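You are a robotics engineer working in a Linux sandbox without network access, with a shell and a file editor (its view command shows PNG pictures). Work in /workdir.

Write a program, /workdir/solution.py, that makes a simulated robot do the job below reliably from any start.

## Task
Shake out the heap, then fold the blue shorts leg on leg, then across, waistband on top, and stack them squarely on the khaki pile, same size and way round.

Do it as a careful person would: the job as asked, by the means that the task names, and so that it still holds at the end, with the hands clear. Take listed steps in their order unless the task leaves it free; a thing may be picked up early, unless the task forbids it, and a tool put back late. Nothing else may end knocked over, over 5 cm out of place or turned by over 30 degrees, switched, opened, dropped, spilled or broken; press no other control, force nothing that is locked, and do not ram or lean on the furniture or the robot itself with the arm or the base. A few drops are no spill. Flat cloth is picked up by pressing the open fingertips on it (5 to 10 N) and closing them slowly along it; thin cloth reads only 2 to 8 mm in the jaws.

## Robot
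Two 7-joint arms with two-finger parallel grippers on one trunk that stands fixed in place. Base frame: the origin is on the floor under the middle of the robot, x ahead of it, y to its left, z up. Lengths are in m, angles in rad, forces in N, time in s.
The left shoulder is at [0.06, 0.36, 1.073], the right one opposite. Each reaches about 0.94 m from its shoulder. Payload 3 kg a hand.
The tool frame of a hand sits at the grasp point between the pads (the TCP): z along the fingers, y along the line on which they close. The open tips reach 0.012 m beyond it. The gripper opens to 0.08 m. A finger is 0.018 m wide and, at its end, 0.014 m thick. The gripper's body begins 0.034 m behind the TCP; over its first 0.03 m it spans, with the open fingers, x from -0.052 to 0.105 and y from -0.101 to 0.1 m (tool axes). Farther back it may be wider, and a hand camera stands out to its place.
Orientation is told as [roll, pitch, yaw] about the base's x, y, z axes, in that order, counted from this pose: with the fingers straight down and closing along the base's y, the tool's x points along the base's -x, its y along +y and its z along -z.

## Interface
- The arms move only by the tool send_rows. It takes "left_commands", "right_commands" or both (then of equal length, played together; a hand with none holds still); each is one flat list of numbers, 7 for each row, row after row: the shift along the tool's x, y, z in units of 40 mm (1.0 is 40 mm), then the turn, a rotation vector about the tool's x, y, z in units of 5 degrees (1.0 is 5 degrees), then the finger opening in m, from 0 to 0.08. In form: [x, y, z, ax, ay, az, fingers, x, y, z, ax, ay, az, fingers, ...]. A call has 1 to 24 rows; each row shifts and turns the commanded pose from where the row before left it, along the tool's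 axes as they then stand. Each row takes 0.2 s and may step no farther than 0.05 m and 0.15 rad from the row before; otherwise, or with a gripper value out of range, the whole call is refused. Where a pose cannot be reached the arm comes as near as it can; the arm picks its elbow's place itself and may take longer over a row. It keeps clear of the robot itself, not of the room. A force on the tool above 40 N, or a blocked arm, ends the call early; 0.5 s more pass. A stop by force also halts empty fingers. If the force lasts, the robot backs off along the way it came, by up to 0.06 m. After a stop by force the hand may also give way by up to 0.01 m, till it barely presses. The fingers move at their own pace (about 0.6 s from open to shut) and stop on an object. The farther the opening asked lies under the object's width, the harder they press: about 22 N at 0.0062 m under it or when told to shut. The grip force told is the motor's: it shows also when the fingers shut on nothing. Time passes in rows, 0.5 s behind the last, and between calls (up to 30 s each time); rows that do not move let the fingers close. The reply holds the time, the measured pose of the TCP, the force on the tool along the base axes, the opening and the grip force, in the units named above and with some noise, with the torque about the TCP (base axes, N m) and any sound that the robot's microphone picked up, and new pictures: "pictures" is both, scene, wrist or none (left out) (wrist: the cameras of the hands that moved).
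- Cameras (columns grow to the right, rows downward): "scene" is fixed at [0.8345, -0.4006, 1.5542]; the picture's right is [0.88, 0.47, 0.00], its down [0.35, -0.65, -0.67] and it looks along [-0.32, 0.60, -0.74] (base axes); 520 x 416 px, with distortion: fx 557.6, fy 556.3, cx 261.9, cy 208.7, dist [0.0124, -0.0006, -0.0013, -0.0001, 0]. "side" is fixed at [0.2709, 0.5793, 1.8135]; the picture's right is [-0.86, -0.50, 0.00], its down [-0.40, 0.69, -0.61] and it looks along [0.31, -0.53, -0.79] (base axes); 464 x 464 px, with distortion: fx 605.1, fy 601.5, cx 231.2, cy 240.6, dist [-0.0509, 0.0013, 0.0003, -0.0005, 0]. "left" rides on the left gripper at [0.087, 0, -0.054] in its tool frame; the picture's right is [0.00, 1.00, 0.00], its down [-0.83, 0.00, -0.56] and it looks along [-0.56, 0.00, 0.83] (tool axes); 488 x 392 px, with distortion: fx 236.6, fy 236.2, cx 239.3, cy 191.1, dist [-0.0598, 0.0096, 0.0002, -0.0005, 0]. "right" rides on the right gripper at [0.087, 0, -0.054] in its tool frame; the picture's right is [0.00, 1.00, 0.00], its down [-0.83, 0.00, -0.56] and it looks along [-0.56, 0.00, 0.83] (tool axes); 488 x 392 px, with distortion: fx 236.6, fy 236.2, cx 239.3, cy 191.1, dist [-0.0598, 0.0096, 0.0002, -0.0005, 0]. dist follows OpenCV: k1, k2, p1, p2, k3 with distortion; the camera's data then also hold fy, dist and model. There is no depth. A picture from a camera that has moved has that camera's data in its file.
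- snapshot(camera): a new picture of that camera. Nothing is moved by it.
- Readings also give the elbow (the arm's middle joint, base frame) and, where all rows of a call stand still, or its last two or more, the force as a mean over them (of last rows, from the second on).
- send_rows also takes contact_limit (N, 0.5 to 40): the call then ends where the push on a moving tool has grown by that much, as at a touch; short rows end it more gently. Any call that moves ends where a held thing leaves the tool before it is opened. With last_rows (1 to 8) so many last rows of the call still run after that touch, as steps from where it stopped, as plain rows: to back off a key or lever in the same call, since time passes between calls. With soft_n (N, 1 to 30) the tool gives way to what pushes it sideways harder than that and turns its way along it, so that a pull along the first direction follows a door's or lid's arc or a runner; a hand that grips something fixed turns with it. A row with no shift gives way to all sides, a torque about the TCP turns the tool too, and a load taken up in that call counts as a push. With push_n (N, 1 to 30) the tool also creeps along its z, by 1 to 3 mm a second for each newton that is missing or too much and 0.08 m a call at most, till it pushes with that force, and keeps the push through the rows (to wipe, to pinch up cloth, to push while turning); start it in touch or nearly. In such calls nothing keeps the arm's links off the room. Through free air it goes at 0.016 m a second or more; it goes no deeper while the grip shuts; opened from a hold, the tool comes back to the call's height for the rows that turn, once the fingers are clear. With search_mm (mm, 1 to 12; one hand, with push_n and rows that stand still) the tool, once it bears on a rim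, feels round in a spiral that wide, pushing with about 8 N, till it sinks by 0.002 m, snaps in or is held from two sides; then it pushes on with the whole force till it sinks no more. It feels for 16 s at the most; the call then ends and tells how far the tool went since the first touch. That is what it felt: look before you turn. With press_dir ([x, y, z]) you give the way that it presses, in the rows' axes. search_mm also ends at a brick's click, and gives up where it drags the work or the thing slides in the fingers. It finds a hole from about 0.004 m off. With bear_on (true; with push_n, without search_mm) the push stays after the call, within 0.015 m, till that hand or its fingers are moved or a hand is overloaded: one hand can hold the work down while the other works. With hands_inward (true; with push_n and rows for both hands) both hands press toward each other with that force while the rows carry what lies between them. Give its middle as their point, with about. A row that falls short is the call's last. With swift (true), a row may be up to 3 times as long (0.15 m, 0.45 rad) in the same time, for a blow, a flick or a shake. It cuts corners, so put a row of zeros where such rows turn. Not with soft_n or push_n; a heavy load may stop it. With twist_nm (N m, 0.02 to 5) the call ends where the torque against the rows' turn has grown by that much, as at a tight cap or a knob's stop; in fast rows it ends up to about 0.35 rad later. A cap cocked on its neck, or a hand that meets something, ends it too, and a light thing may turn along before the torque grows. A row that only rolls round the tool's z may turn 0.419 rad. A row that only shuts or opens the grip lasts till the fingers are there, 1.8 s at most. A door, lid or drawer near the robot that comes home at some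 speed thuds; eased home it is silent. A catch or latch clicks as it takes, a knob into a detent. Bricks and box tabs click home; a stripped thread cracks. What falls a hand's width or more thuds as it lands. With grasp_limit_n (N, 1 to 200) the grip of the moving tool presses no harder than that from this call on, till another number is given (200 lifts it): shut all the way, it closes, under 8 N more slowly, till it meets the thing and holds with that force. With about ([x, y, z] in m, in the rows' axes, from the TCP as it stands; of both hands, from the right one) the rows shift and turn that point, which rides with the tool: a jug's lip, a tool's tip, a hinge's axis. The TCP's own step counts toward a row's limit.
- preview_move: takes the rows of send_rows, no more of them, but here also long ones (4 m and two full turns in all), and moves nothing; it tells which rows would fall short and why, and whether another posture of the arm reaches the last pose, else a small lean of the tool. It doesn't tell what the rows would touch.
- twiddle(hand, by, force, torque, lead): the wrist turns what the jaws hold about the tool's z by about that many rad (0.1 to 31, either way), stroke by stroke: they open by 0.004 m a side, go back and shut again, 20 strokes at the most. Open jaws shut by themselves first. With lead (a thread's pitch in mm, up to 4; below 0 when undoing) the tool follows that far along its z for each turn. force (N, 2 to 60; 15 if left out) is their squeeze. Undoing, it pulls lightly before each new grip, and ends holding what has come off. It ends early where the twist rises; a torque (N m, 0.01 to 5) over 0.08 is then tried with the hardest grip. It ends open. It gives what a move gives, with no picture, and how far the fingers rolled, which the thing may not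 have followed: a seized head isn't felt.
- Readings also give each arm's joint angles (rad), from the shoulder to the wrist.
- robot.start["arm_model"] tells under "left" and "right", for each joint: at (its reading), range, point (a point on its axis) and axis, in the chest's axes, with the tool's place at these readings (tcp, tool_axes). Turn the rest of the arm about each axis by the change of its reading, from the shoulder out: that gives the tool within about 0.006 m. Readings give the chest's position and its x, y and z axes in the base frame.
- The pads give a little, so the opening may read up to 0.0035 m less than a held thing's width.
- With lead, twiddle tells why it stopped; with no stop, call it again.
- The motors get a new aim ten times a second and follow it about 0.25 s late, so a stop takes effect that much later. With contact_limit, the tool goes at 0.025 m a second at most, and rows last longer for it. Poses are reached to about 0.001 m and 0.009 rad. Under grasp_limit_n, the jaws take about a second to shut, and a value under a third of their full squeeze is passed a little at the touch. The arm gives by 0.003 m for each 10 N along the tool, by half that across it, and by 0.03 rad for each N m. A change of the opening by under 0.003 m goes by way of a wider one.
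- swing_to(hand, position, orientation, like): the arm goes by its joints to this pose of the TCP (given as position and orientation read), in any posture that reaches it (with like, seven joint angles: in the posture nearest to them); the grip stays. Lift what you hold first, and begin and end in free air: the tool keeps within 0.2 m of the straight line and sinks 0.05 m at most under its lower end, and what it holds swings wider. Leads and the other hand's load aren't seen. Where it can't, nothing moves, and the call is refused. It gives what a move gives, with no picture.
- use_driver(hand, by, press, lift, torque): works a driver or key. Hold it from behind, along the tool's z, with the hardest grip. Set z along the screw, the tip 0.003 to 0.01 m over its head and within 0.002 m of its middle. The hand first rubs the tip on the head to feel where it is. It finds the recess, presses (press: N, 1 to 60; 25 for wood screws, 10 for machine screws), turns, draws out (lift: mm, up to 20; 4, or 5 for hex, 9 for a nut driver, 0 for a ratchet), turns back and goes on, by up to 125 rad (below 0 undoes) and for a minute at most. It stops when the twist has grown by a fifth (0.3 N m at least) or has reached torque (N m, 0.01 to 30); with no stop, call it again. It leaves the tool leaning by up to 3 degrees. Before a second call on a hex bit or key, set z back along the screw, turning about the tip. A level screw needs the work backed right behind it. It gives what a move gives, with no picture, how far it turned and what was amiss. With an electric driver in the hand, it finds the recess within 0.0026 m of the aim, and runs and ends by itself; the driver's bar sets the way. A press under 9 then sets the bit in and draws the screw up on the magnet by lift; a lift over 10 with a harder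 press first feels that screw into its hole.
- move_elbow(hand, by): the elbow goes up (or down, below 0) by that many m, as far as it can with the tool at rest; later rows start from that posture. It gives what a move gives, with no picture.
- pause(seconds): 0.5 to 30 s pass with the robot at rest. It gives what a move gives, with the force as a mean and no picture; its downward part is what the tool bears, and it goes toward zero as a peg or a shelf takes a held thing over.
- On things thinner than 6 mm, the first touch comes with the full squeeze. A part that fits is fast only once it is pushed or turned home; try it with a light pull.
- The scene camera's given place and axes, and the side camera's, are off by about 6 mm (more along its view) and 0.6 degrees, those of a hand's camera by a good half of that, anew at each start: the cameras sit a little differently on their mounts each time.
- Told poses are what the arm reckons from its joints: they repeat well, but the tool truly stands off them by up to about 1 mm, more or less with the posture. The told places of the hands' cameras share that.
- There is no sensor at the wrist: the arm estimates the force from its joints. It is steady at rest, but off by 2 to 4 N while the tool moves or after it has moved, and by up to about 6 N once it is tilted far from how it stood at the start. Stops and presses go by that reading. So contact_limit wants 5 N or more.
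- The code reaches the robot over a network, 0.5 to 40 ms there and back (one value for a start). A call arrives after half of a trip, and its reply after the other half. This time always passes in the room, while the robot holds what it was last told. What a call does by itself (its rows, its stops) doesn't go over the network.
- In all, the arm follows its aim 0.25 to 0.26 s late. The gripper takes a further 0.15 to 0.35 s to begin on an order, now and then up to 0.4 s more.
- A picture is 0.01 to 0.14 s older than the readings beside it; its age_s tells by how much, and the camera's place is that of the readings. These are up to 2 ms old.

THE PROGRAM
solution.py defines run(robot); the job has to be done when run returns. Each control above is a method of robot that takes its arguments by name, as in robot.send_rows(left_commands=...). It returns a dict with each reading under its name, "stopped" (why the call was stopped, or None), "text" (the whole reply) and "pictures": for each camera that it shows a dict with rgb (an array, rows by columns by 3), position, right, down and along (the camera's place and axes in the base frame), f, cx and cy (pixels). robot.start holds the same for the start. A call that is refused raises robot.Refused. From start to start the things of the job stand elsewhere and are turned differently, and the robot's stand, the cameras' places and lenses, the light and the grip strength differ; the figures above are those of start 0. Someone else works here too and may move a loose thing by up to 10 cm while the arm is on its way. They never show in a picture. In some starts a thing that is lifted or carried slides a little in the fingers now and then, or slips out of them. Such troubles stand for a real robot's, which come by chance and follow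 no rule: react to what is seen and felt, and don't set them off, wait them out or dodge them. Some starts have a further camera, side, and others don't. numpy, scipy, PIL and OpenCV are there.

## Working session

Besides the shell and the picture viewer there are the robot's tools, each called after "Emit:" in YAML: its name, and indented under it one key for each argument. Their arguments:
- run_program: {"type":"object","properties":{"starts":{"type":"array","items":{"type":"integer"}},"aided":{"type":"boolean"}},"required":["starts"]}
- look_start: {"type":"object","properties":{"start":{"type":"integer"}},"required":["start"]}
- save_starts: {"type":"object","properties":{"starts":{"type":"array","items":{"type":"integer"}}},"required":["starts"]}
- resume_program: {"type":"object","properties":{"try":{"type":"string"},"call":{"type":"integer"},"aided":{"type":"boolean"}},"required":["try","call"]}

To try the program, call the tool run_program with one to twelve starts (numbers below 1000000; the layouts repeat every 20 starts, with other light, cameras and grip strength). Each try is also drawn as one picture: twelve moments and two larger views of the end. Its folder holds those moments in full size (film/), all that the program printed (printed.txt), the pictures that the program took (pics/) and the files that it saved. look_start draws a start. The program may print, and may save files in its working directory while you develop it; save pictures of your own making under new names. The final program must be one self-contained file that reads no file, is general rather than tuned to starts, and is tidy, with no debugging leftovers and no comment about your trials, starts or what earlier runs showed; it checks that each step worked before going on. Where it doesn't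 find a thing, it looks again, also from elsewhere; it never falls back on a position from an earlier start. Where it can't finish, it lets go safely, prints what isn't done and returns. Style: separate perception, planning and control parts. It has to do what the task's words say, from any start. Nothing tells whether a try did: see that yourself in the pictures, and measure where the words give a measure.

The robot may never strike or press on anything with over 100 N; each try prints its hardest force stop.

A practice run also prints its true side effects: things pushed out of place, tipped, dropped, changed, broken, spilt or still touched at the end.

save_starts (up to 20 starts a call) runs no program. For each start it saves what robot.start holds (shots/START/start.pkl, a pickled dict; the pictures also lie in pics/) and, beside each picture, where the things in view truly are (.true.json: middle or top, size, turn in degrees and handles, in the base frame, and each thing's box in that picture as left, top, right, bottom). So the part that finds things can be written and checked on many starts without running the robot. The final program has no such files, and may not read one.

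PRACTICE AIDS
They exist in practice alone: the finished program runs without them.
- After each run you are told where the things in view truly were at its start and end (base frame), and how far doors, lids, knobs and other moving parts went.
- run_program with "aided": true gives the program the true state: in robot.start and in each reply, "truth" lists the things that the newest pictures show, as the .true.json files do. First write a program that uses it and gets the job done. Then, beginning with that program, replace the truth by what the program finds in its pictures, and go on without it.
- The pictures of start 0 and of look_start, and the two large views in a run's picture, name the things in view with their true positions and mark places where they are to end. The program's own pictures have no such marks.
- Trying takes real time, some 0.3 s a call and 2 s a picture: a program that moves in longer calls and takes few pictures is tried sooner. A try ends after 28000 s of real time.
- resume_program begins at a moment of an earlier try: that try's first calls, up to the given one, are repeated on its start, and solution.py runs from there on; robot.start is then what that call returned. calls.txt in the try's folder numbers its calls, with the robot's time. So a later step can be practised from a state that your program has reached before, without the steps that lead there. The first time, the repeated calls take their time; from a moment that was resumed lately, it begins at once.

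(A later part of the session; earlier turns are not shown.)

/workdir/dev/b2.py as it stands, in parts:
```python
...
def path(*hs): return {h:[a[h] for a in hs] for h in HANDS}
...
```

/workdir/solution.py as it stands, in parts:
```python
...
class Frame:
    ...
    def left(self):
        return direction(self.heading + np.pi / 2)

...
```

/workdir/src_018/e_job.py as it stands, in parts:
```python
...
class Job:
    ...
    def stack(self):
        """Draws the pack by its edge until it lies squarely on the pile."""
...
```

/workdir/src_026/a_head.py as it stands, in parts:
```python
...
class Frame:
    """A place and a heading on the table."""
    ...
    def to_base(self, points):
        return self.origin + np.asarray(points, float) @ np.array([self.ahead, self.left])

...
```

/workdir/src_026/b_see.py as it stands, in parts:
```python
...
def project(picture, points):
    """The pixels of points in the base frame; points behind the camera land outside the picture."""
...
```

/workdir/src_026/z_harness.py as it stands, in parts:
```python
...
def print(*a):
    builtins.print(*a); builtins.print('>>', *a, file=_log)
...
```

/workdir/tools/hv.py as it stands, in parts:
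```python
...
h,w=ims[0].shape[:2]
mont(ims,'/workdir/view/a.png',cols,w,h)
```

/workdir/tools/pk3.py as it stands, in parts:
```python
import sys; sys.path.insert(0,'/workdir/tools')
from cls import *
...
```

Emit:
run_program:
  starts: [90,91,92,93,94,95,96,97,98,99,100,101]

```text
start 90: the program ran to its end; ended at 314 s after 122 calls; force stops 2, the hardest at 40 N; side effects: none; picture: runs/026_start90/film.png
truly, at the start (base frame, m): blue work shorts middle [0.553, 0.125, 0.781], its own corners (two of the hem, then the upper outer ends) [[0.506, 0.145, 0.752], [0.521, 0.015, 0.751], [0.637, 0.006, 0.755], [0.652, 0.162, 0.752]], the middle of its top edge [0.58, 0.049, 0.752], 19% lying open; folded khaki shorts middle [0.54, 0.583, 0.774], turned -75.0 degrees
truly, at the end (base frame, m): blue work shorts middle [0.526, 0.595, 0.792], its own corners (two of the hem, then the upper outer ends) [[0.596, 0.473, 0.786], [0.632, 0.442, 0.787], [0.682, 0.581, 0.801], [0.663, 0.598, 0.814]], the middle of its top edge [0.642, 0.759, 0.798], 31% lying open; folded khaki shorts middle [0.548, 0.582, 0.774], turned -78.0 degrees; folded khaki shorts middle [0.543, 0.582, 0.758], turned -81.0 degrees
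Far, left, near and right edge beyond the pile's, in mm: [-6. -7.  6. -3.]
Done: the shorts lie folded on the khaki pile.

start 91: the program ran to its end; ended at 273 s after 115 calls; force stops 2, the hardest at 40 N; side effects: none; picture: runs/026_start91/film.png
truly, at the start (base frame, m): blue work shorts middle [0.553, 0.125, 0.781], its own corners (two of the hem, then the upper outer ends) [[0.506, 0.145, 0.752], [0.521, 0.015, 0.751], [0.637, 0.006, 0.755], [0.652, 0.162, 0.752]], the middle of its top edge [0.58, 0.049, 0.752], 19% lying open
truly, at the end (base frame, m): blue work shorts middle [0.527, 0.567, 0.792], its own corners (two of the hem, then the upper outer ends) [[0.618, 0.417, 0.783], [0.628, 0.409, 0.802], [0.67, 0.56, 0.799], [0.669, 0.54, 0.795]], the middle of its top edge [0.652, 0.721, 0.804], 30% lying open; folded khaki shorts middle [0.551, 0.541, 0.774], turned -83.0 degrees; folded khaki shorts middle [0.544, 0.54, 0.758], turned -86.0 degrees
Setback: stopped in row 7 (right hand): the force on the tool passed its limit at 40 N (the readings are from after the stop); the commanded pose is now the measured one.
Far, left, near and right edge beyond the pile's, in mm: [-10.  13.   3. -10.]
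Done: the shorts lie folded on the khaki pile.

start 92: the program ran to its end; ended at 562 s after 237 calls; force stops 5, the hardest at 40 N; side effects: none; picture: runs/026_start92/film.png
truly, at the start (base frame, m): blue work shorts middle [0.553, 0.124, 0.781], its own corners (two of the hem, then the upper outer ends) [[0.506, 0.144, 0.752], [0.521, 0.015, 0.751], [0.637, 0.006, 0.755], [0.652, 0.162, 0.752]], the middle of its top edge [0.58, 0.049, 0.752], 19% lying open
truly, at the end (base frame, m): blue work shorts middle [0.517, 0.596, 0.795], its own corners (two of the hem, then the upper outer ends) [[0.558, 0.482, 0.784], [0.592, 0.413, 0.778], [0.656, 0.545, 0.799], [0.65, 0.563, 0.799]], the middle of its top edge [0.666, 0.728, 0.8], 30% lying open; folded khaki shorts middle [0.53, 0.575, 0.774], turned -91.0 degrees; folded khaki shorts middle [0.522, 0.572, 0.758], turned -94.0 degrees
Setback: stopped in row 3 (right hand): the force on the tool passed its limit at 40 N (the readings are from after the stop); the commanded pose is now the measured one.
Setback: stopped in row 5 (right hand): the force on the tool passed its limit at 40 N (the readings are from after the stop); the commanded pose is now the measured one.
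Setback: the right hand holds no cloth.
Setback: stopped in row 5 (right hand): the force on the tool passed its limit at 40 N (the readings are from after the stop); the commanded pose is now the measured one.
Setback: stopped in row 6 (right hand): the force on the tool passed its limit at 40 N (the readings are from after the stop); the commanded pose is now the measured one.
Setback: stopped in row 2 (right hand): the force on the tool passed its limit at 40 N (the readings are from after the stop); the commanded pose is now the measured one.
Far, left, near and right edge beyond the pile's, in mm: [-2. -4. -1.  4.]
Done: the shorts lie folded on the khaki pile.

start 93: the program ran to its end; ended at 288 s after 125 calls; force stops 1, the hardest at 40 N; side effects: none; picture: runs/026_start93/film.png
truly, at the start (base frame, m): blue work shorts middle [0.557, 0.116, 0.781], its own corners (two of the hem, then the upper outer ends) [[0.603, 0.096, 0.752], [0.589, 0.225, 0.751], [0.473, 0.235, 0.755], [0.457, 0.079, 0.752]], the middle of its top edge [0.53, 0.192, 0.751], 19% lying open
truly, at the end (base frame, m): blue work shorts middle [0.527, 0.596, 0.793], its own corners (two of the hem, then the upper outer ends) [[0.617, 0.433, 0.792], [0.594, 0.448, 0.789], [0.673, 0.567, 0.815], [0.682, 0.564, 0.799]], the middle of its top edge [0.657, 0.741, 0.79], 30% lying open; folded khaki shorts middle [0.546, 0.576, 0.774], turned -85.0 degrees; folded khaki shorts middle [0.539, 0.574, 0.758], turned -88.0 degrees
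Far, left, near and right edge beyond the pile's, in mm: [-4. -1. -1. -3.]
Done: the shorts lie folded on the khaki pile.

start 94: the program ran to its end; ended at 255 s after 109 calls; force stops 1, the hardest at 40 N; side effects: none; picture: runs/026_start94/film.png
truly, at the start (base frame, m): blue work shorts middle [0.557, 0.116, 0.781], its own corners (two of the hem, then the upper outer ends) [[0.603, 0.096, 0.752], [0.589, 0.225, 0.751], [0.473, 0.235, 0.755], [0.457, 0.079, 0.752]], the middle of its top edge [0.53, 0.192, 0.751], 19% lying open
truly, at the end (base frame, m): blue work shorts middle [0.533, 0.599, 0.793], its own corners (two of the hem, then the upper outer ends) [[0.61, 0.437, 0.791], [0.588, 0.45, 0.783], [0.665, 0.547, 0.802], [0.679, 0.557, 0.801]], the middle of its top edge [0.679, 0.731, 0.796], 30% lying open; folded khaki shorts middle [0.547, 0.576, 0.774], turned -89.0 degrees; folded khaki shorts middle [0.539, 0.569, 0.758], turned -92.0 degrees
Far, left, near and right edge beyond the pile's, in mm: [-7. -4.  3. -3.]
Done: the shorts lie folded on the khaki pile.

start 95: the program ran to its end; ended at 245 s after 102 calls; force stops 0; side effects: none; picture: runs/026_start95/film.png
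truly, at the start (base frame, m): blue work shorts middle [0.553, 0.124, 0.781], its own corners (two of the hem, then the upper outer ends) [[0.506, 0.144, 0.752], [0.521, 0.015, 0.751], [0.637, 0.006, 0.755], [0.652, 0.162, 0.752]], the middle of its top edge [0.58, 0.049, 0.752], 19% lying open
truly, at the end (base frame, m): blue work shorts middle [0.498, 0.616, 0.793], its own corners (two of the hem, then the upper outer ends) [[0.551, 0.479, 0.784], [0.6, 0.448, 0.791], [0.659, 0.603, 0.797], [0.644, 0.612, 0.808]], the middle of its top edge [0.622, 0.776, 0.804], 32% lying open; folded khaki shorts middle [0.519, 0.589, 0.774], turned -82.0 degrees; folded khaki shorts middle [0.513, 0.589, 0.758], turned -85.0 degrees
Far, left, near and right edge beyond the pile's, in mm: [ 4.  6.  5. -1.]
Done: the shorts lie folded on the khaki pile.

start 96: the program ran to its end; ended at 250 s after 109 calls; force stops 0; side effects: none; picture: runs/026_start96/film.png
truly, at the start (base frame, m): blue work shorts middle [0.553, 0.125, 0.781], its own corners (two of the hem, then the upper outer ends) [[0.506, 0.145, 0.752], [0.521, 0.015, 0.751], [0.637, 0.006, 0.755], [0.652, 0.162, 0.752]], the middle of its top edge [0.58, 0.049, 0.752], 19% lying open
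truly, at the end (base frame, m): blue work shorts middle [0.509, 0.602, 0.793], its own corners (two of the hem, then the upper outer ends) [[0.544, 0.478, 0.783], [0.598, 0.433, 0.787], [0.663, 0.576, 0.8], [0.652, 0.576, 0.803]], the middle of its top edge [0.641, 0.753, 0.808], 31% lying open; folded khaki shorts middle [0.524, 0.582, 0.774], turned -85.0 degrees; folded khaki shorts middle [0.517, 0.579, 0.758], turned -88.0 degrees
Far, left, near and right edge beyond the pile's, in mm: [ 6. -1.  1. -4.]
Done: the shorts lie folded on the khaki pile.

start 97: the program ran to its end; ended at 559 s after 215 calls; force stops 0; side effects: none; picture: runs/026_start97/film.png
truly, at the start (base frame, m): blue work shorts middle [0.553, 0.125, 0.781], its own corners (two of the hem, then the upper outer ends) [[0.506, 0.145, 0.752], [0.521, 0.015, 0.751], [0.637, 0.006, 0.755], [0.652, 0.162, 0.752]], the middle of its top edge [0.58, 0.049, 0.752], 19% lying open; folded khaki shorts middle [0.494, 0.557, 0.774], turned -93.0 degrees; folded khaki shorts middle [0.485, 0.559, 0.758], turned -95.0 degrees
truly, at the end (base frame, m): blue work shorts middle [0.481, 0.579, 0.793], its own corners (two of the hem, then the upper outer ends) [[0.534, 0.423, 0.785], [0.541, 0.409, 0.786], [0.635, 0.534, 0.797], [0.618, 0.525, 0.8]], the middle of its top edge [0.632, 0.697, 0.811], 30% lying open; folded khaki shorts middle [0.496, 0.555, 0.774], turned -93.0 degrees; folded khaki shorts middle [0.487, 0.554, 0.758], turned -96.0 degrees
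Far, left, near and right edge beyond the pile's, in mm: [ -5.  -2.   5. -13.]
Done: the shorts lie folded on the khaki pile.

start 98: the program ran to its end; ended at 258 s after 110 calls; force stops 0; side effects: none; picture: runs/026_start98/film.png
truly, at the start (base frame, m): blue work shorts middle [0.553, 0.124, 0.781], its own corners (two of the hem, then the upper outer ends) [[0.506, 0.144, 0.752], [0.521, 0.015, 0.751], [0.637, 0.006, 0.755], [0.652, 0.162, 0.752]], the middle of its top edge [0.58, 0.049, 0.752], 19% lying open; folded khaki shorts middle [0.551, 0.593, 0.774], turned -77.0 degrees; folded khaki shorts middle [0.545, 0.599, 0.758], turned -79.0 degrees
truly, at the end (base frame, m): blue work shorts middle [0.532, 0.612, 0.792], its own corners (two of the hem, then the upper outer ends) [[0.605, 0.48, 0.785], [0.637, 0.45, 0.786], [0.683, 0.593, 0.806], [0.684, 0.62, 0.811]], the middle of its top edge [0.653, 0.778, 0.794], 31% lying open; folded khaki shorts middle [0.555, 0.594, 0.774], turned -78.0 degrees; folded khaki shorts middle [0.55, 0.594, 0.758], turned -82.0 degrees
Far, left, near and right edge beyond the pile's, in mm: [-3. -5.  5. 11.]
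Done: the shorts lie folded on the khaki pile.

start 99: the program ran to its end; ended at 311 s after 120 calls; force stops 1, the hardest at 40 N; side effects: none; picture: runs/026_start99/film.png
truly, at the start (base frame, m): blue work shorts middle [0.557, 0.116, 0.781], its own corners (two of the hem, then the upper outer ends) [[0.603, 0.096, 0.752], [0.589, 0.225, 0.751], [0.473, 0.234, 0.755], [0.458, 0.078, 0.752]], the middle of its top edge [0.53, 0.191, 0.751], 19% lying open
truly, at the end (base frame, m): blue work shorts middle [0.527, 0.569, 0.792], its own corners (two of the hem, then the upper outer ends) [[0.554, 0.387, 0.784], [0.534, 0.413, 0.789], [0.649, 0.496, 0.807], [0.678, 0.487, 0.787]], the middle of its top edge [0.704, 0.667, 0.79], 32% lying open; folded khaki shorts middle [0.54, 0.547, 0.774], turned -103.0 degrees; folded khaki shorts middle [0.538, 0.557, 0.758], turned -105.0 degrees
Setback: stopped in row 2 (left hand): the force on the tool passed its limit at 40 N (the readings are from after the stop); the commanded pose is now the measured one.
Far, left, near and right edge beyond the pile's, in mm: [10. -3.  6. -0.]
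Done: the shorts lie folded on the khaki pile.

start 100: the program ran to its end; ended at 357 s after 146 calls; force stops 0; side effects: none; picture: runs/026_start100/film.png
truly, at the start (base frame, m): blue work shorts middle [0.557, 0.116, 0.781], its own corners (two of the hem, then the upper outer ends) [[0.603, 0.096, 0.752], [0.589, 0.225, 0.751], [0.473, 0.235, 0.755], [0.457, 0.079, 0.752]], the middle of its top edge [0.53, 0.192, 0.751], 19% lying open
truly, at the end (base frame, m): blue work shorts middle [0.516, 0.599, 0.796], its own corners (two of the hem, then the upper outer ends) [[0.566, 0.404, 0.794], [0.551, 0.488, 0.791], [0.646, 0.545, 0.807], [0.657, 0.534, 0.797]], the middle of its top edge [0.662, 0.716, 0.796], 30% lying open; folded khaki shorts middle [0.521, 0.572, 0.774], turned -97.0 degrees; folded khaki shorts middle [0.515, 0.578, 0.758], turned -100.0 degrees
Far, left, near and right edge beyond the pile's, in mm: [-3.  3. -0. -6.]
Done: the shorts lie folded on the khaki pile.

start 101: the program ran to its end; ended at 234 s after 103 calls; force stops 0; side effects: none; picture: runs/026_start101/film.png
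truly, at the start (base frame, m): blue work shorts middle [0.553, 0.125, 0.781], its own corners (two of the hem, then the upper outer ends) [[0.506, 0.145, 0.752], [0.521, 0.015, 0.751], [0.637, 0.006, 0.755], [0.652, 0.162, 0.752]], the middle of its top edge [0.58, 0.049, 0.752], 19% lying open; folded khaki shorts middle [0.524, 0.546, 0.774], turned -92.0 degrees; folded khaki shorts middle [0.515, 0.548, 0.758], turned -95.0 degrees
truly, at the end (base frame, m): blue work shorts middle [0.515, 0.57, 0.793], its own corners (two of the hem, then the upper outer ends) [[0.555, 0.426, 0.79], [0.584, 0.394, 0.792], [0.659, 0.518, 0.799], [0.65, 0.518, 0.806]], the middle of its top edge [0.669, 0.693, 0.809], 30% lying open; folded khaki shorts middle [0.528, 0.547, 0.774], turned -93.0 degrees; folded khaki shorts middle [0.519, 0.547, 0.758], turned -96.0 degrees
Far, left, near and right edge beyond the pile's, in mm: [ 2. -3.  5. -9.]
Done: the shorts lie folded on the khaki pile.
```

```bash
cd /workdir; cmp solution.py runs/026_start90/solution.py && echo same; ls runs/026_start92 runs/026_start92/pics | head -30; cat > tools/fin.py <<'EOF'
import sys,numpy as np
# end truths: start: (corners, neck, pile centre, pile yaw)
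exec(open(sys.argv[1]).read())
I=lambda a: ' '.join(f'{x*1000:4.0f}' for x in np.ravel(a))
for k,(c,n,p,yaw) in E.items():
    h=np.radians(yaw+90); R=np.array([[np.cos(h),np.sin(h)],[-np.sin(h),np.cos(h)]])
    o=(np.array(c+[n])[:,:2]-p)@R.T
    print(k,'far',I([o[:,0].max()-.139]),'left(neck)',I([o[4,1]-.1585]),'right',I([-o[:,1].min()-.1585]),'| hems',I(o[:2]),'waist',I(o[2:4]),'neck',I(o[4]))
EOF
cat > /tmp/E26.py <<'EOF'
E={90:([[0.596,0.473,0.786],[0.632,0.442,0.787],[0.682,0.581,0.801],[0.663,0.598,0.814]],[0.642,0.759,0.798],[0.548,0.582],-78),
91:([[0.618,0.417,0.783],[0.628,0.409,0.802],[0.67,0.56,0.799],[0.669,0.54,0.795]],[0.652,0.721,0.804],[0.551,0.541],-83),
92:([[0.558,0.482,0.784],[0.592,0.413,0.778],[0.656,0.545,0.799],[0.65,0.563,0.799]],[0.666,0.728,0.8],[0.53,0.575],-91),
93:([[0.617,0.433,0.792],[0.594,0.448,0.789],[0.673,0.567,0.815],[0.682,0.564,0.799]],[0.657,0.741,0.79],[0.546,0.576],-85),
94:([[0.61,0.437,0.791],[0.588,0.45,0.783],[0.665,0.547,0.802],[0.679,0.557,0.801]],[0.679,0.731,0.796],[0.547,0.576],-89),
95:([[0.551,0.479,0.784],[0.6,0.448,0.791],[0.659,0.603,0.797],[0.644,0.612,0.808]],[0.622,0.776,0.804],[0.519,0.589],-82),
96:([[0.544,0.478,0.783],[0.598,0.433,0.787],[0.663,0.576,0.8],[0.652,0.576,0.803]],[0.641,0.753,0.808],[0.524,0.582],-85),
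97:([[0.534,0.423,0.785],[0.541,0.409,0.786],[0.635,0.534,0.797],[0.618,0.525,0.8]],[0.632,0.697,0.811],[0.496,0.555],-93),
98:([[0.605,0.48,0.785],[0.637,0.45,0.786],[0.683,0.593,0.806],[0.684,0.62,0.811]],[0.653,0.778,0.794],[0.555,0.594],-78),
99:([[0.554,0.387,0.784],[0.534,0.413,0.789],[0.649,0.496,0.807],[0.678,0.487,0.787]],[0.704,0.667,0.79],[0.54,0.547],-103),
100:([[0.566,0.404,0.794],[0.551,0.488,0.791],[0.646,0.545,0.807],[0.657,0.534,0.797]],[0.662,0.716,0.796],[0.521,0.572],-97),
101:([[0.555,0.426,0.79],[0.584,0.394,0.792],[0.659,0.518,0.799],[0.65,0.518,0.806]],[0.669,0.693,0.809],[0.528,0.547],-93)}
EOF
python tools/fin.py /tmp/E26.py; head -c 900 runs/026_start92/calls.txt; cat runs/026_start92/printed.txt | cut -c1-150
```

```text
same
runs/026_start92:
calls.txt
film
film.png
pics
printed.txt
solution.py

runs/026_start92/pics:
000_left.json
000_left.png
000_right.json
000_right.png
000_scene.json
000_scene.png
000_side.json
000_side.png
002_left.json
002_left.png
003_right.json
003_right.png
015_right.json
015_right.png
026_left.json
026_left.png
041_left.json
041_left.png
042_right.json
042_right.png
049_left.json
90 far   -8 left(neck)   -5 right   -4 | hems   24 -117   53 -154 waist  131  -29  116   -8 neck  129  154
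91 far  -17 left(neck)    8 right  -18 | hems   51 -131   60 -140 waist  120    4  117  -15 neck  122  166
92 far   -6 left(neck)   -3 right    2 | hems   30  -92   65 -161 waist  127  -28  120  -10 neck  133  155
93 far   -5 left(neck)   -4 right  -10 | hems   58 -149   37 -132 waist  126  -20  134  -24 neck  125  155
94 far   -4 left(neck)   -6 right  -18 | hems   61 -140   39 -127 waist  117  -31  132  -21 neck  135  153
95 far    2 left(neck)   12 right   -8 | hems   16 -113   61 -151 waist  141   -6  127    5 neck  128  171
96 far   -1 left(neck)    2 right   -4 | hems   11 -105   61 -155 waist  138  -18  127  -17 neck  131  160
97 far    1 left(neck)  -10 right  -15 | hems   45 -130   53 -143 waist  140  -14  123  -24 neck  128  149
98 far   -5 left(neck)    1 right   -1 | hems   25 -122   50 -158 waist  125  -28  132   -1 neck  134  160
99 far    9 left(neck)   -5 right   -6 | hems   50 -153   24 -132 waist  118  -25  148  -27 neck  133  154
100 far    1 left(neck)    2 right    3 | hems   65 -161   40  -80 waist  127  -12  140  -21 neck  122  160
101 far   -6 left(neck)   -5 right   -9 | hems   33 -119   64 -150 waist  132  -22  123  -23 neck  133  153
1 1.6 s send_rows
2 1.6 s snapshot
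3 1.6 s snapshot
4 5.0 s send_rows
5 6.3 s send_rows
6 7.6 s send_rows
7 8.7 s send_rows
8 12.3 s send_rows
9 15.6 s send_rows
10 17.4 s send_rows
11 21.9 s send_rows
12 21.9 s snapshot
13 24.7 s send_rows
14 25.8 s send_rows
15 34.9 s send_rows
16 36.8 s send_rows
17 38.7 s send_rows
18 41.8 s send_rows
19 46.1 s send_rows
20 46.1 s snapshot
21 48.6 s send_rows
22 49.8 s send_rows
23 59.1 s send_rows
24 61.7 s send_rows
25 64.7 s send_rows
26 71.0 s send_rows
27 71.9 s send_rows
28 74.7 s send_rows
29 77.4 s send_rows
30 77.4 s snapshot
31 77.4 s snapshot
32 81.0 s send_rows
33 82.2 s send_rows
34 84.0 s send_rows
35 86.4 s send_rows
36 88.8 s send_rows
37 88.8 s snapshot
38 88.8 s snapshot
39 91.7 s send_rows
40 93.2 s send_rows
41 103.1 s send_rows
42 104.9 s send_rows
43 107.6 s send_rows
44 110.4 s send_rows
45 115.9 s send_rows
46 117.6 s send_rowSetback: stopped in row 3 (right hand): the force on the tool passed its limit at 40 N (the readings are from after the stop); the commanded pose is n
Setback: stopped in row 5 (right hand): the force on the tool passed its limit at 40 N (the readings are from after the stop); the commanded pose is n
Setback: the right hand holds no cloth.
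Setback: stopped in row 5 (right hand): the force on the tool passed its limit at 40 N (the readings are from after the stop); the commanded pose is n
Setback: stopped in row 6 (right hand): the force on the tool passed its limit at 40 N (the readings are from after the stop); the commanded pose is n
Setback: stopped in row 2 (right hand): the force on the tool passed its limit at 40 N (the readings are from after the stop); the commanded pose is n
Far, left, near and right edge beyond the pile's, in mm: [-2. -4. -1.  4.]
Done: the shorts lie folded on the khaki pile.
```

```bash
cd /workdir; cat > tools/endv.py <<'EOF'
import sys,glob,json,numpy as np,cv2
sys.path.insert(0,'/workdir/tools')
from cls import s
exec(open(sys.argv[1]).read()); batch=sys.argv[2]
def load(f):
    p=json.load(open(f[:-4]+'.json')); p['rgb']=cv2.imread(f); return p
ims=[]
for k,(c,n,p,yaw) in E.items():
    f=sorted(glob.glob(f'/workdir/runs/{batch}_start{k}/pics/*_left.png'))[-1]; pic=load(f)
    P=s.Frame(np.array(p),np.radians(yaw+90)); g=np.linspace(0.2,-0.2,400); X,Y=np.meshgrid(g,g,indexing='ij')
    W=P.to_base(np.stack([X,Y],-1)); u,v=s.project(pic,np.dstack([W,np.full(X.shape,0.795)]))
    im=cv2.remap(pic['rgb'],u,v,cv2.INTER_CUBIC); im=(255*(im/255.)**0.7).astype(np.uint8)
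    cv2.rectangle(im,(200-158,200-139),(200+158,200+139),(0,255,255),1); cv2.putText(im,str(k),(5,390),0,0.7,(255,255,255),2); ims.append(im)
while len(ims)%4: ims.append(0*ims[0])
cv2.imwrite('/workdir/view/a.png',np.vstack([np.hstack(ims[i:i+4]) for i in range(0,len(ims),4)]))
EOF
python tools/endv.py /tmp/E26.py 026; ls runs/026_start92/film | head -20
```

```text
00_0s.png
01_25s.png
02_59s.png
03_84s.png
04_118s.png
05_156s.png
06_188s.png
07_236s.png
08_294s.png
09_365s.png
10_458s.png
11_562s.png
```

View /workdir/view/a.png

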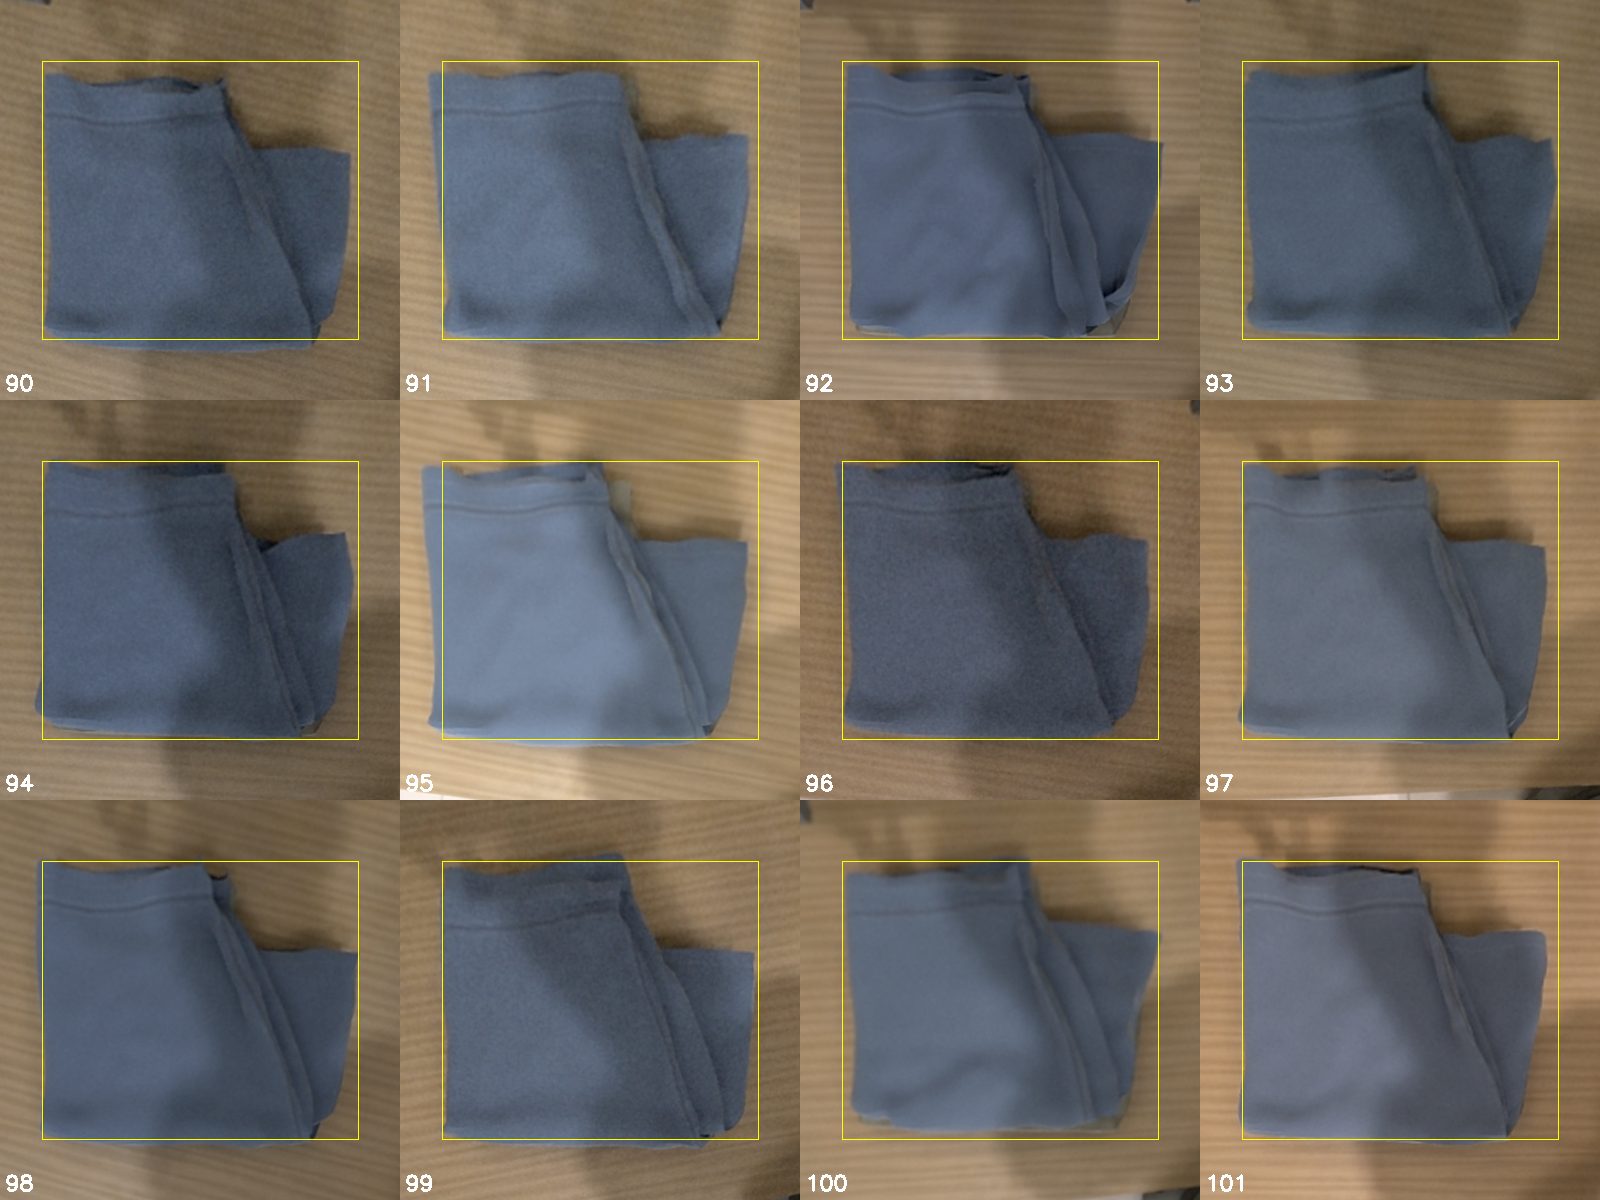

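```bash
cd /workdir; grep -B6 -A3 "passed its limit" runs/025_start86/log.txt | grep -v '^   [qT]' | cut -c1-200; grep -c "passed its limit" runs/02[345]_*/log.txt | grep -v ':0'; for k in 90 93 94 95 91 92; do echo "== $k"; awk '{d=$2-p; p=$2; if ($4=="snapshot") printf "| "; else printf "%s:%.1f%s ", $1, d, ($4=="send_rows"?"":"S")} END {print ""}' runs/026_start$k/calls.txt; done
```

```text
    | hardest press of base, trunk or arm so far: 72 N
#97 send 3r real 1 t 255.8 L[0.6382, 0.3857, 1.1221] g0.0799 F[-1.0, 0.0, -0.5] R[0.4198, -0.3394, 1.1005] g0.0796 F[-0.8, 0.7, -1.2]
    | the left wrist leant on something, up to 47 N
    | hardest press of base, trunk or arm so far: 72 N
    | stopped in row 3 (left hand): the force on the tool passed its limit at 40 N (the readings are from after the stop); the commanded pose is now the measured one
#98 swin 0r real 2 t 257.4 L[0.6274, 0.3842, 1.119] g0.0799 F[-0.2, 0.4, -1.2] R[0.4197, -0.3393, 1.1004] g0.0796 F[0.3, 0.6, -2.2]
    | the left wrist leant on something, up to 32 N
runs/023_start54/log.txt:1
runs/023_start55/log.txt:1
runs/023_start57/log.txt:1
runs/023_start59/log.txt:1
runs/023_start62/log.txt:1
runs/023_start65/log.txt:1
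runs/024_start68/log.txt:2
runs/024_start77/log.txt:2
runs/025_start86/log.txt:1
runs/025_start87/log.txt:4
runs/025_start89/log.txt:2
== 90
1:1.6 | | 4:3.3 5:1.3 6:1.8 7:1.1 8:8.8 9:3.2 10:2.5 11:4.5 | 13:2.3 14:1.1 15:14.4 16:1.9 17:1.9 18:3.3 19:4.2 | 21:2.2 22:1.1 23:3.8 24:2.7 25:2.9 26:5.3 27:0.9 28:2.8 29:2.8 | | 32:3.6 33:1.1 34:22.8 35:1.0 36:1.9 37:2.8 38:5.5 39:1.1 40:6.8 41:3.0 | | 44:3.6 45:1.1 46:13.0 47:2.8 48:1.5 49:1.6 50:5.5 51:4.3 52:2.8 53:0.9 54:3.9S 55:1.9 | | 58:2.7 59:1.1 60:4.7 61:1.0 62:2.0 63:1.5 64:5.6 65:5.0 66:2.9 67:2.6 | | 70:2.8 71:3.0 72:1.1 73:2.3 74:4.4 75:2.2 76:2.1 77:2.0 78:3.5 | | 81:3.2 82:1.3 83:2.8 84:4.1 85:1.3 86:3.1 | | 89:2.0 | 91:1.4 | 93:2.8 94:2.5 95:1.5 96:9.6 97:2.3 98:3.7 99:3.1 100:2.5 101:1.9 102:3.6S 103:2.4 | 105:1.4 106:1.8 107:1.8 108:1.8S | 110:3.5 111:1.1 112:2.0 113:1.8S | 115:3.3 116:1.9 117:2.1 118:4.1 119:2.0 120:1.9 | 122:1.4 
== 93
1:1.6 | | 4:2.1 5:1.3 6:1.3 7:1.2 8:3.6 9:3.3 10:2.7 11:4.4 | 13:2.4 14:1.1 15:4.2 16:1.9 17:2.7 18:3.9 19:4.5 | 21:2.4 22:1.2 23:3.5 24:1.9 25:3.1 26:3.9 27:4.3 | 29:3.1 30:1.2 31:4.4 32:1.9 33:2.2 34:3.9 35:4.5 | 37:2.6 38:1.1 39:4.7 40:2.8 41:2.8 42:5.5 43:0.9 44:2.6 45:2.0 | | 48:3.2 49:1.2 50:15.1 51:1.2 52:2.1 53:2.8 54:6.1 55:1.0 56:6.8 57:2.0 | | 60:3.5 61:1.1 62:5.2 63:1.8 64:1.6 65:1.7 66:5.5 67:4.8 68:2.9 69:2.1 | | 72:5.0S 73:3.1 74:2.4 75:1.1 76:2.1 77:1.7 78:2.0 79:4.3 80:2.7 81:1.0 82:4.5S 83:2.8 | | 86:3.2 87:1.1 88:2.9 89:4.2 90:1.3 91:2.3 | | 94:2.7 | 96:1.3 | 98:2.8 99:1.8 100:1.5 101:5.0 102:2.9 103:2.8 104:3.1 105:2.1 106:3.2 | 108:3.1 109:1.2 110:2.0 111:1.0S | 113:1.9 114:1.1 115:1.5 116:1.6S | 118:2.7 119:1.9 120:2.2 121:4.1 122:1.3 123:2.7 | 125:2.1 
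== 94
1:1.6 | | 4:2.5 5:2.1 6:1.3 7:1.2 8:3.6 9:2.7 10:2.5 11:3.5 | 13:2.4 14:1.1 15:5.0 16:1.1 17:2.1 18:3.3 19:4.4 | 21:3.0 22:1.1 23:8.5 24:2.7 25:2.9 26:5.4 27:1.0 28:2.1 29:2.7 | | 32:3.8 33:1.1 34:8.9 35:1.2 36:1.9 37:2.8 38:5.5 39:1.1 40:2.6 41:2.8 | | 44:4.2 45:1.1 46:13.5 47:2.9 48:1.7 49:1.7 50:5.5 51:5.2 52:3.4 53:1.0 54:4.0S 55:2.7 | | 58:2.7 59:3.1 60:1.1 61:2.3 62:5.4 63:2.5 64:1.7 65:5.1S 66:3.0 | | 69:3.1 70:1.1 71:2.9 72:4.1 73:1.5 74:2.4 | | 77:1.8 | 79:1.9 | 81:2.8 82:1.7 83:1.5 84:4.6 85:6.3 86:2.1 87:3.6 88:3.9 89:2.6 90:3.1 | 92:1.7 93:1.1 94:1.1 95:1.7S | 97:1.4 98:1.9 99:1.8 100:2.2S | 102:3.4 103:1.1 104:2.1 105:4.1 106:1.3 107:2.1 | 109:1.4 
== 95
1:2.3 | | 4:3.4 5:2.1 6:1.7 7:1.1 8:3.5 9:3.3 10:2.5 11:4.5 | 13:2.7 14:1.1 15:13.2 16:1.1 17:2.2 18:3.9 19:3.6 | 21:2.2 22:1.1 23:8.7 24:2.6 25:2.9 26:5.5 27:0.9 28:3.6 29:2.0 | | 32:2.9 33:1.1 34:8.9 35:2.1 36:2.4 37:1.3 38:5.4 39:4.5 40:2.3 41:2.0 | | 44:2.8 45:1.1 46:8.8 47:1.4 48:2.0 49:1.4 50:5.7 51:5.0 52:3.6 53:3.0 | | 56:2.6 57:2.3 58:1.1 59:2.3 60:5.1 61:4.0 62:1.6 63:6.3S 64:2.8 | | 67:3.1 68:1.2 69:2.1 70:4.1 71:1.4 72:0.9 73:3.3S 74:1.7 | | 77:1.8 | 79:1.1 | 81:2.8 82:2.5 83:1.5 84:7.0 85:2.2 86:2.7 87:3.2 88:2.8 89:3.1 | 91:1.2 | 93:2.3 | 95:3.3 96:1.1 97:2.1 98:4.1 99:1.3 100:1.9 | 102:1.5 
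== 91
1:2.4 | | 4:3.6 5:2.1 6:1.5 7:1.1 8:4.0 9:3.3 10:2.5 11:4.5 | 13:2.8 14:1.1 15:4.3 16:1.1 17:2.1 18:3.3 19:4.3 | 21:2.5 22:1.1 23:8.6 24:2.7 25:3.7 26:5.4 27:0.9 28:3.5 29:2.7 | | 32:3.6 33:1.2 34:4.1 35:2.5 36:2.4 | | 39:2.9 40:1.5 41:4.9 42:1.3 43:2.0 44:3.1 45:6.1 46:0.9 47:2.9 48:3.2 | | 51:2.7 52:1.1 53:10.1 54:2.4 55:2.4 56:1.6 57:5.7 58:5.1 59:7.6 60:1.7 61:4.9S 62:2.7 | | 65:3.5 66:3.1 67:1.1 68:2.3 69:4.6 70:3.5 71:2.0 72:5.3S 73:2.4 | | 76:3.2 77:1.1 78:2.1 79:2.6 80:1.3 81:3.1 | | 84:2.7 | 86:1.9 | 88:2.9 89:1.7 90:1.5 91:8.8 92:2.9 93:3.6 94:3.9 95:3.4 96:3.2 | 98:3.1 99:1.1 100:2.0 101:1.8S | 103:1.2 104:1.1 105:1.9 106:1.0S | 108:3.5 109:1.1 110:3.0 111:2.5 112:1.3 113:2.7 | 115:1.5 
== 92
1:1.6 | | 4:3.4 5:1.3 6:1.3 7:1.1 8:3.6 9:3.3 10:1.8 11:4.5 | 13:2.8 14:1.1 15:9.1 16:1.9 17:1.9 18:3.1 19:4.3 | 21:2.5 22:1.2 23:9.3 24:2.6 25:3.0 26:6.3 27:0.9 28:2.8 29:2.7 | | 32:3.6 33:1.2 34:1.8 35:2.4 36:2.4 | | 39:2.9 40:1.5 41:9.9 42:1.8 43:2.7 44:2.8 45:5.5 46:1.7 47:2.8 48:2.5 | | 51:3.5 52:1.1 53:8.9 54:2.7 55:1.5 56:1.3 57:5.6 58:4.5 59:4.0 60:1.1 61:4.0S 62:1.9 | | 65:3.0 66:1.3 67:1.6 68:1.1 69:8.0 70:2.7 71:3.3 72:4.3 | 74:3.4 75:1.1 76:4.3 77:1.9 78:2.9 79:6.0 80:1.0 81:2.8 82:2.7 | | 85:4.2 86:1.2 87:3.8 88:2.4 89:2.9 | | 92:3.4 93:1.4 94:2.0 95:1.5 96:8.8 97:3.8 98:2.5 99:2.3 100:3.6 | | 103:2.7 104:2.2 105:1.4 106:1.5 107:8.5 108:3.9 109:1.7 110:4.5 | 112:2.9 113:1.5 114:5.3 115:1.2 116:2.1 117:3.2 118:4.3 | 120:3.3 121:1.5 122:4.5 123:2.7 124:3.6 125:6.1 126:0.9 127:2.8 128:2.8 | | 131:4.1 132:1.1 133:2.3 134:3.0 135:2.1 | | 138:4.3 139:1.5 140:3.0 141:3.3 142:2.0 | | 145:3.4 146:1.4 147:1.3 148:1.5 149:1.5 150:1.5 151:3.1 | | 154:3.2 155:2.0 156:1.3 157:1.6 158:5.0 159:3.5 160:2.5 161:4.3 | 163:4.0 164:1.5 165:4.4 166:3.9 167:2.9 168:5.3 169:0.9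 170:2.8 171:1.1 172:3.8S 173:2.0 | | 176:3.3 177:1.1 178:5.6 179:1.5 180:2.2 181:1.6 182:5.5 183:4.4 184:3.4 185:2.8 | | 188:3.6 189:2.3 190:1.2 191:2.0 192:1.9 193:2.0 194:4.4 195:3.2 196:1.7 197:4.4S 198:2.9 | | 201:3.1 202:1.9 203:2.1 204:2.5 205:1.4 206:0.9 207:3.3S 208:2.3 | | 211:2.6 | 213:1.9 | 215:2.8 216:2.5 217:1.5 218:3.5 219:6.9 220:2.9 221:3.5 222:3.1 223:2.7 224:3.2 | 226:1.2 | 228:1.5 | 230:2.5 231:1.1 232:2.9 233:2.5 234:1.3 235:1.9 | 237:1.6 
```

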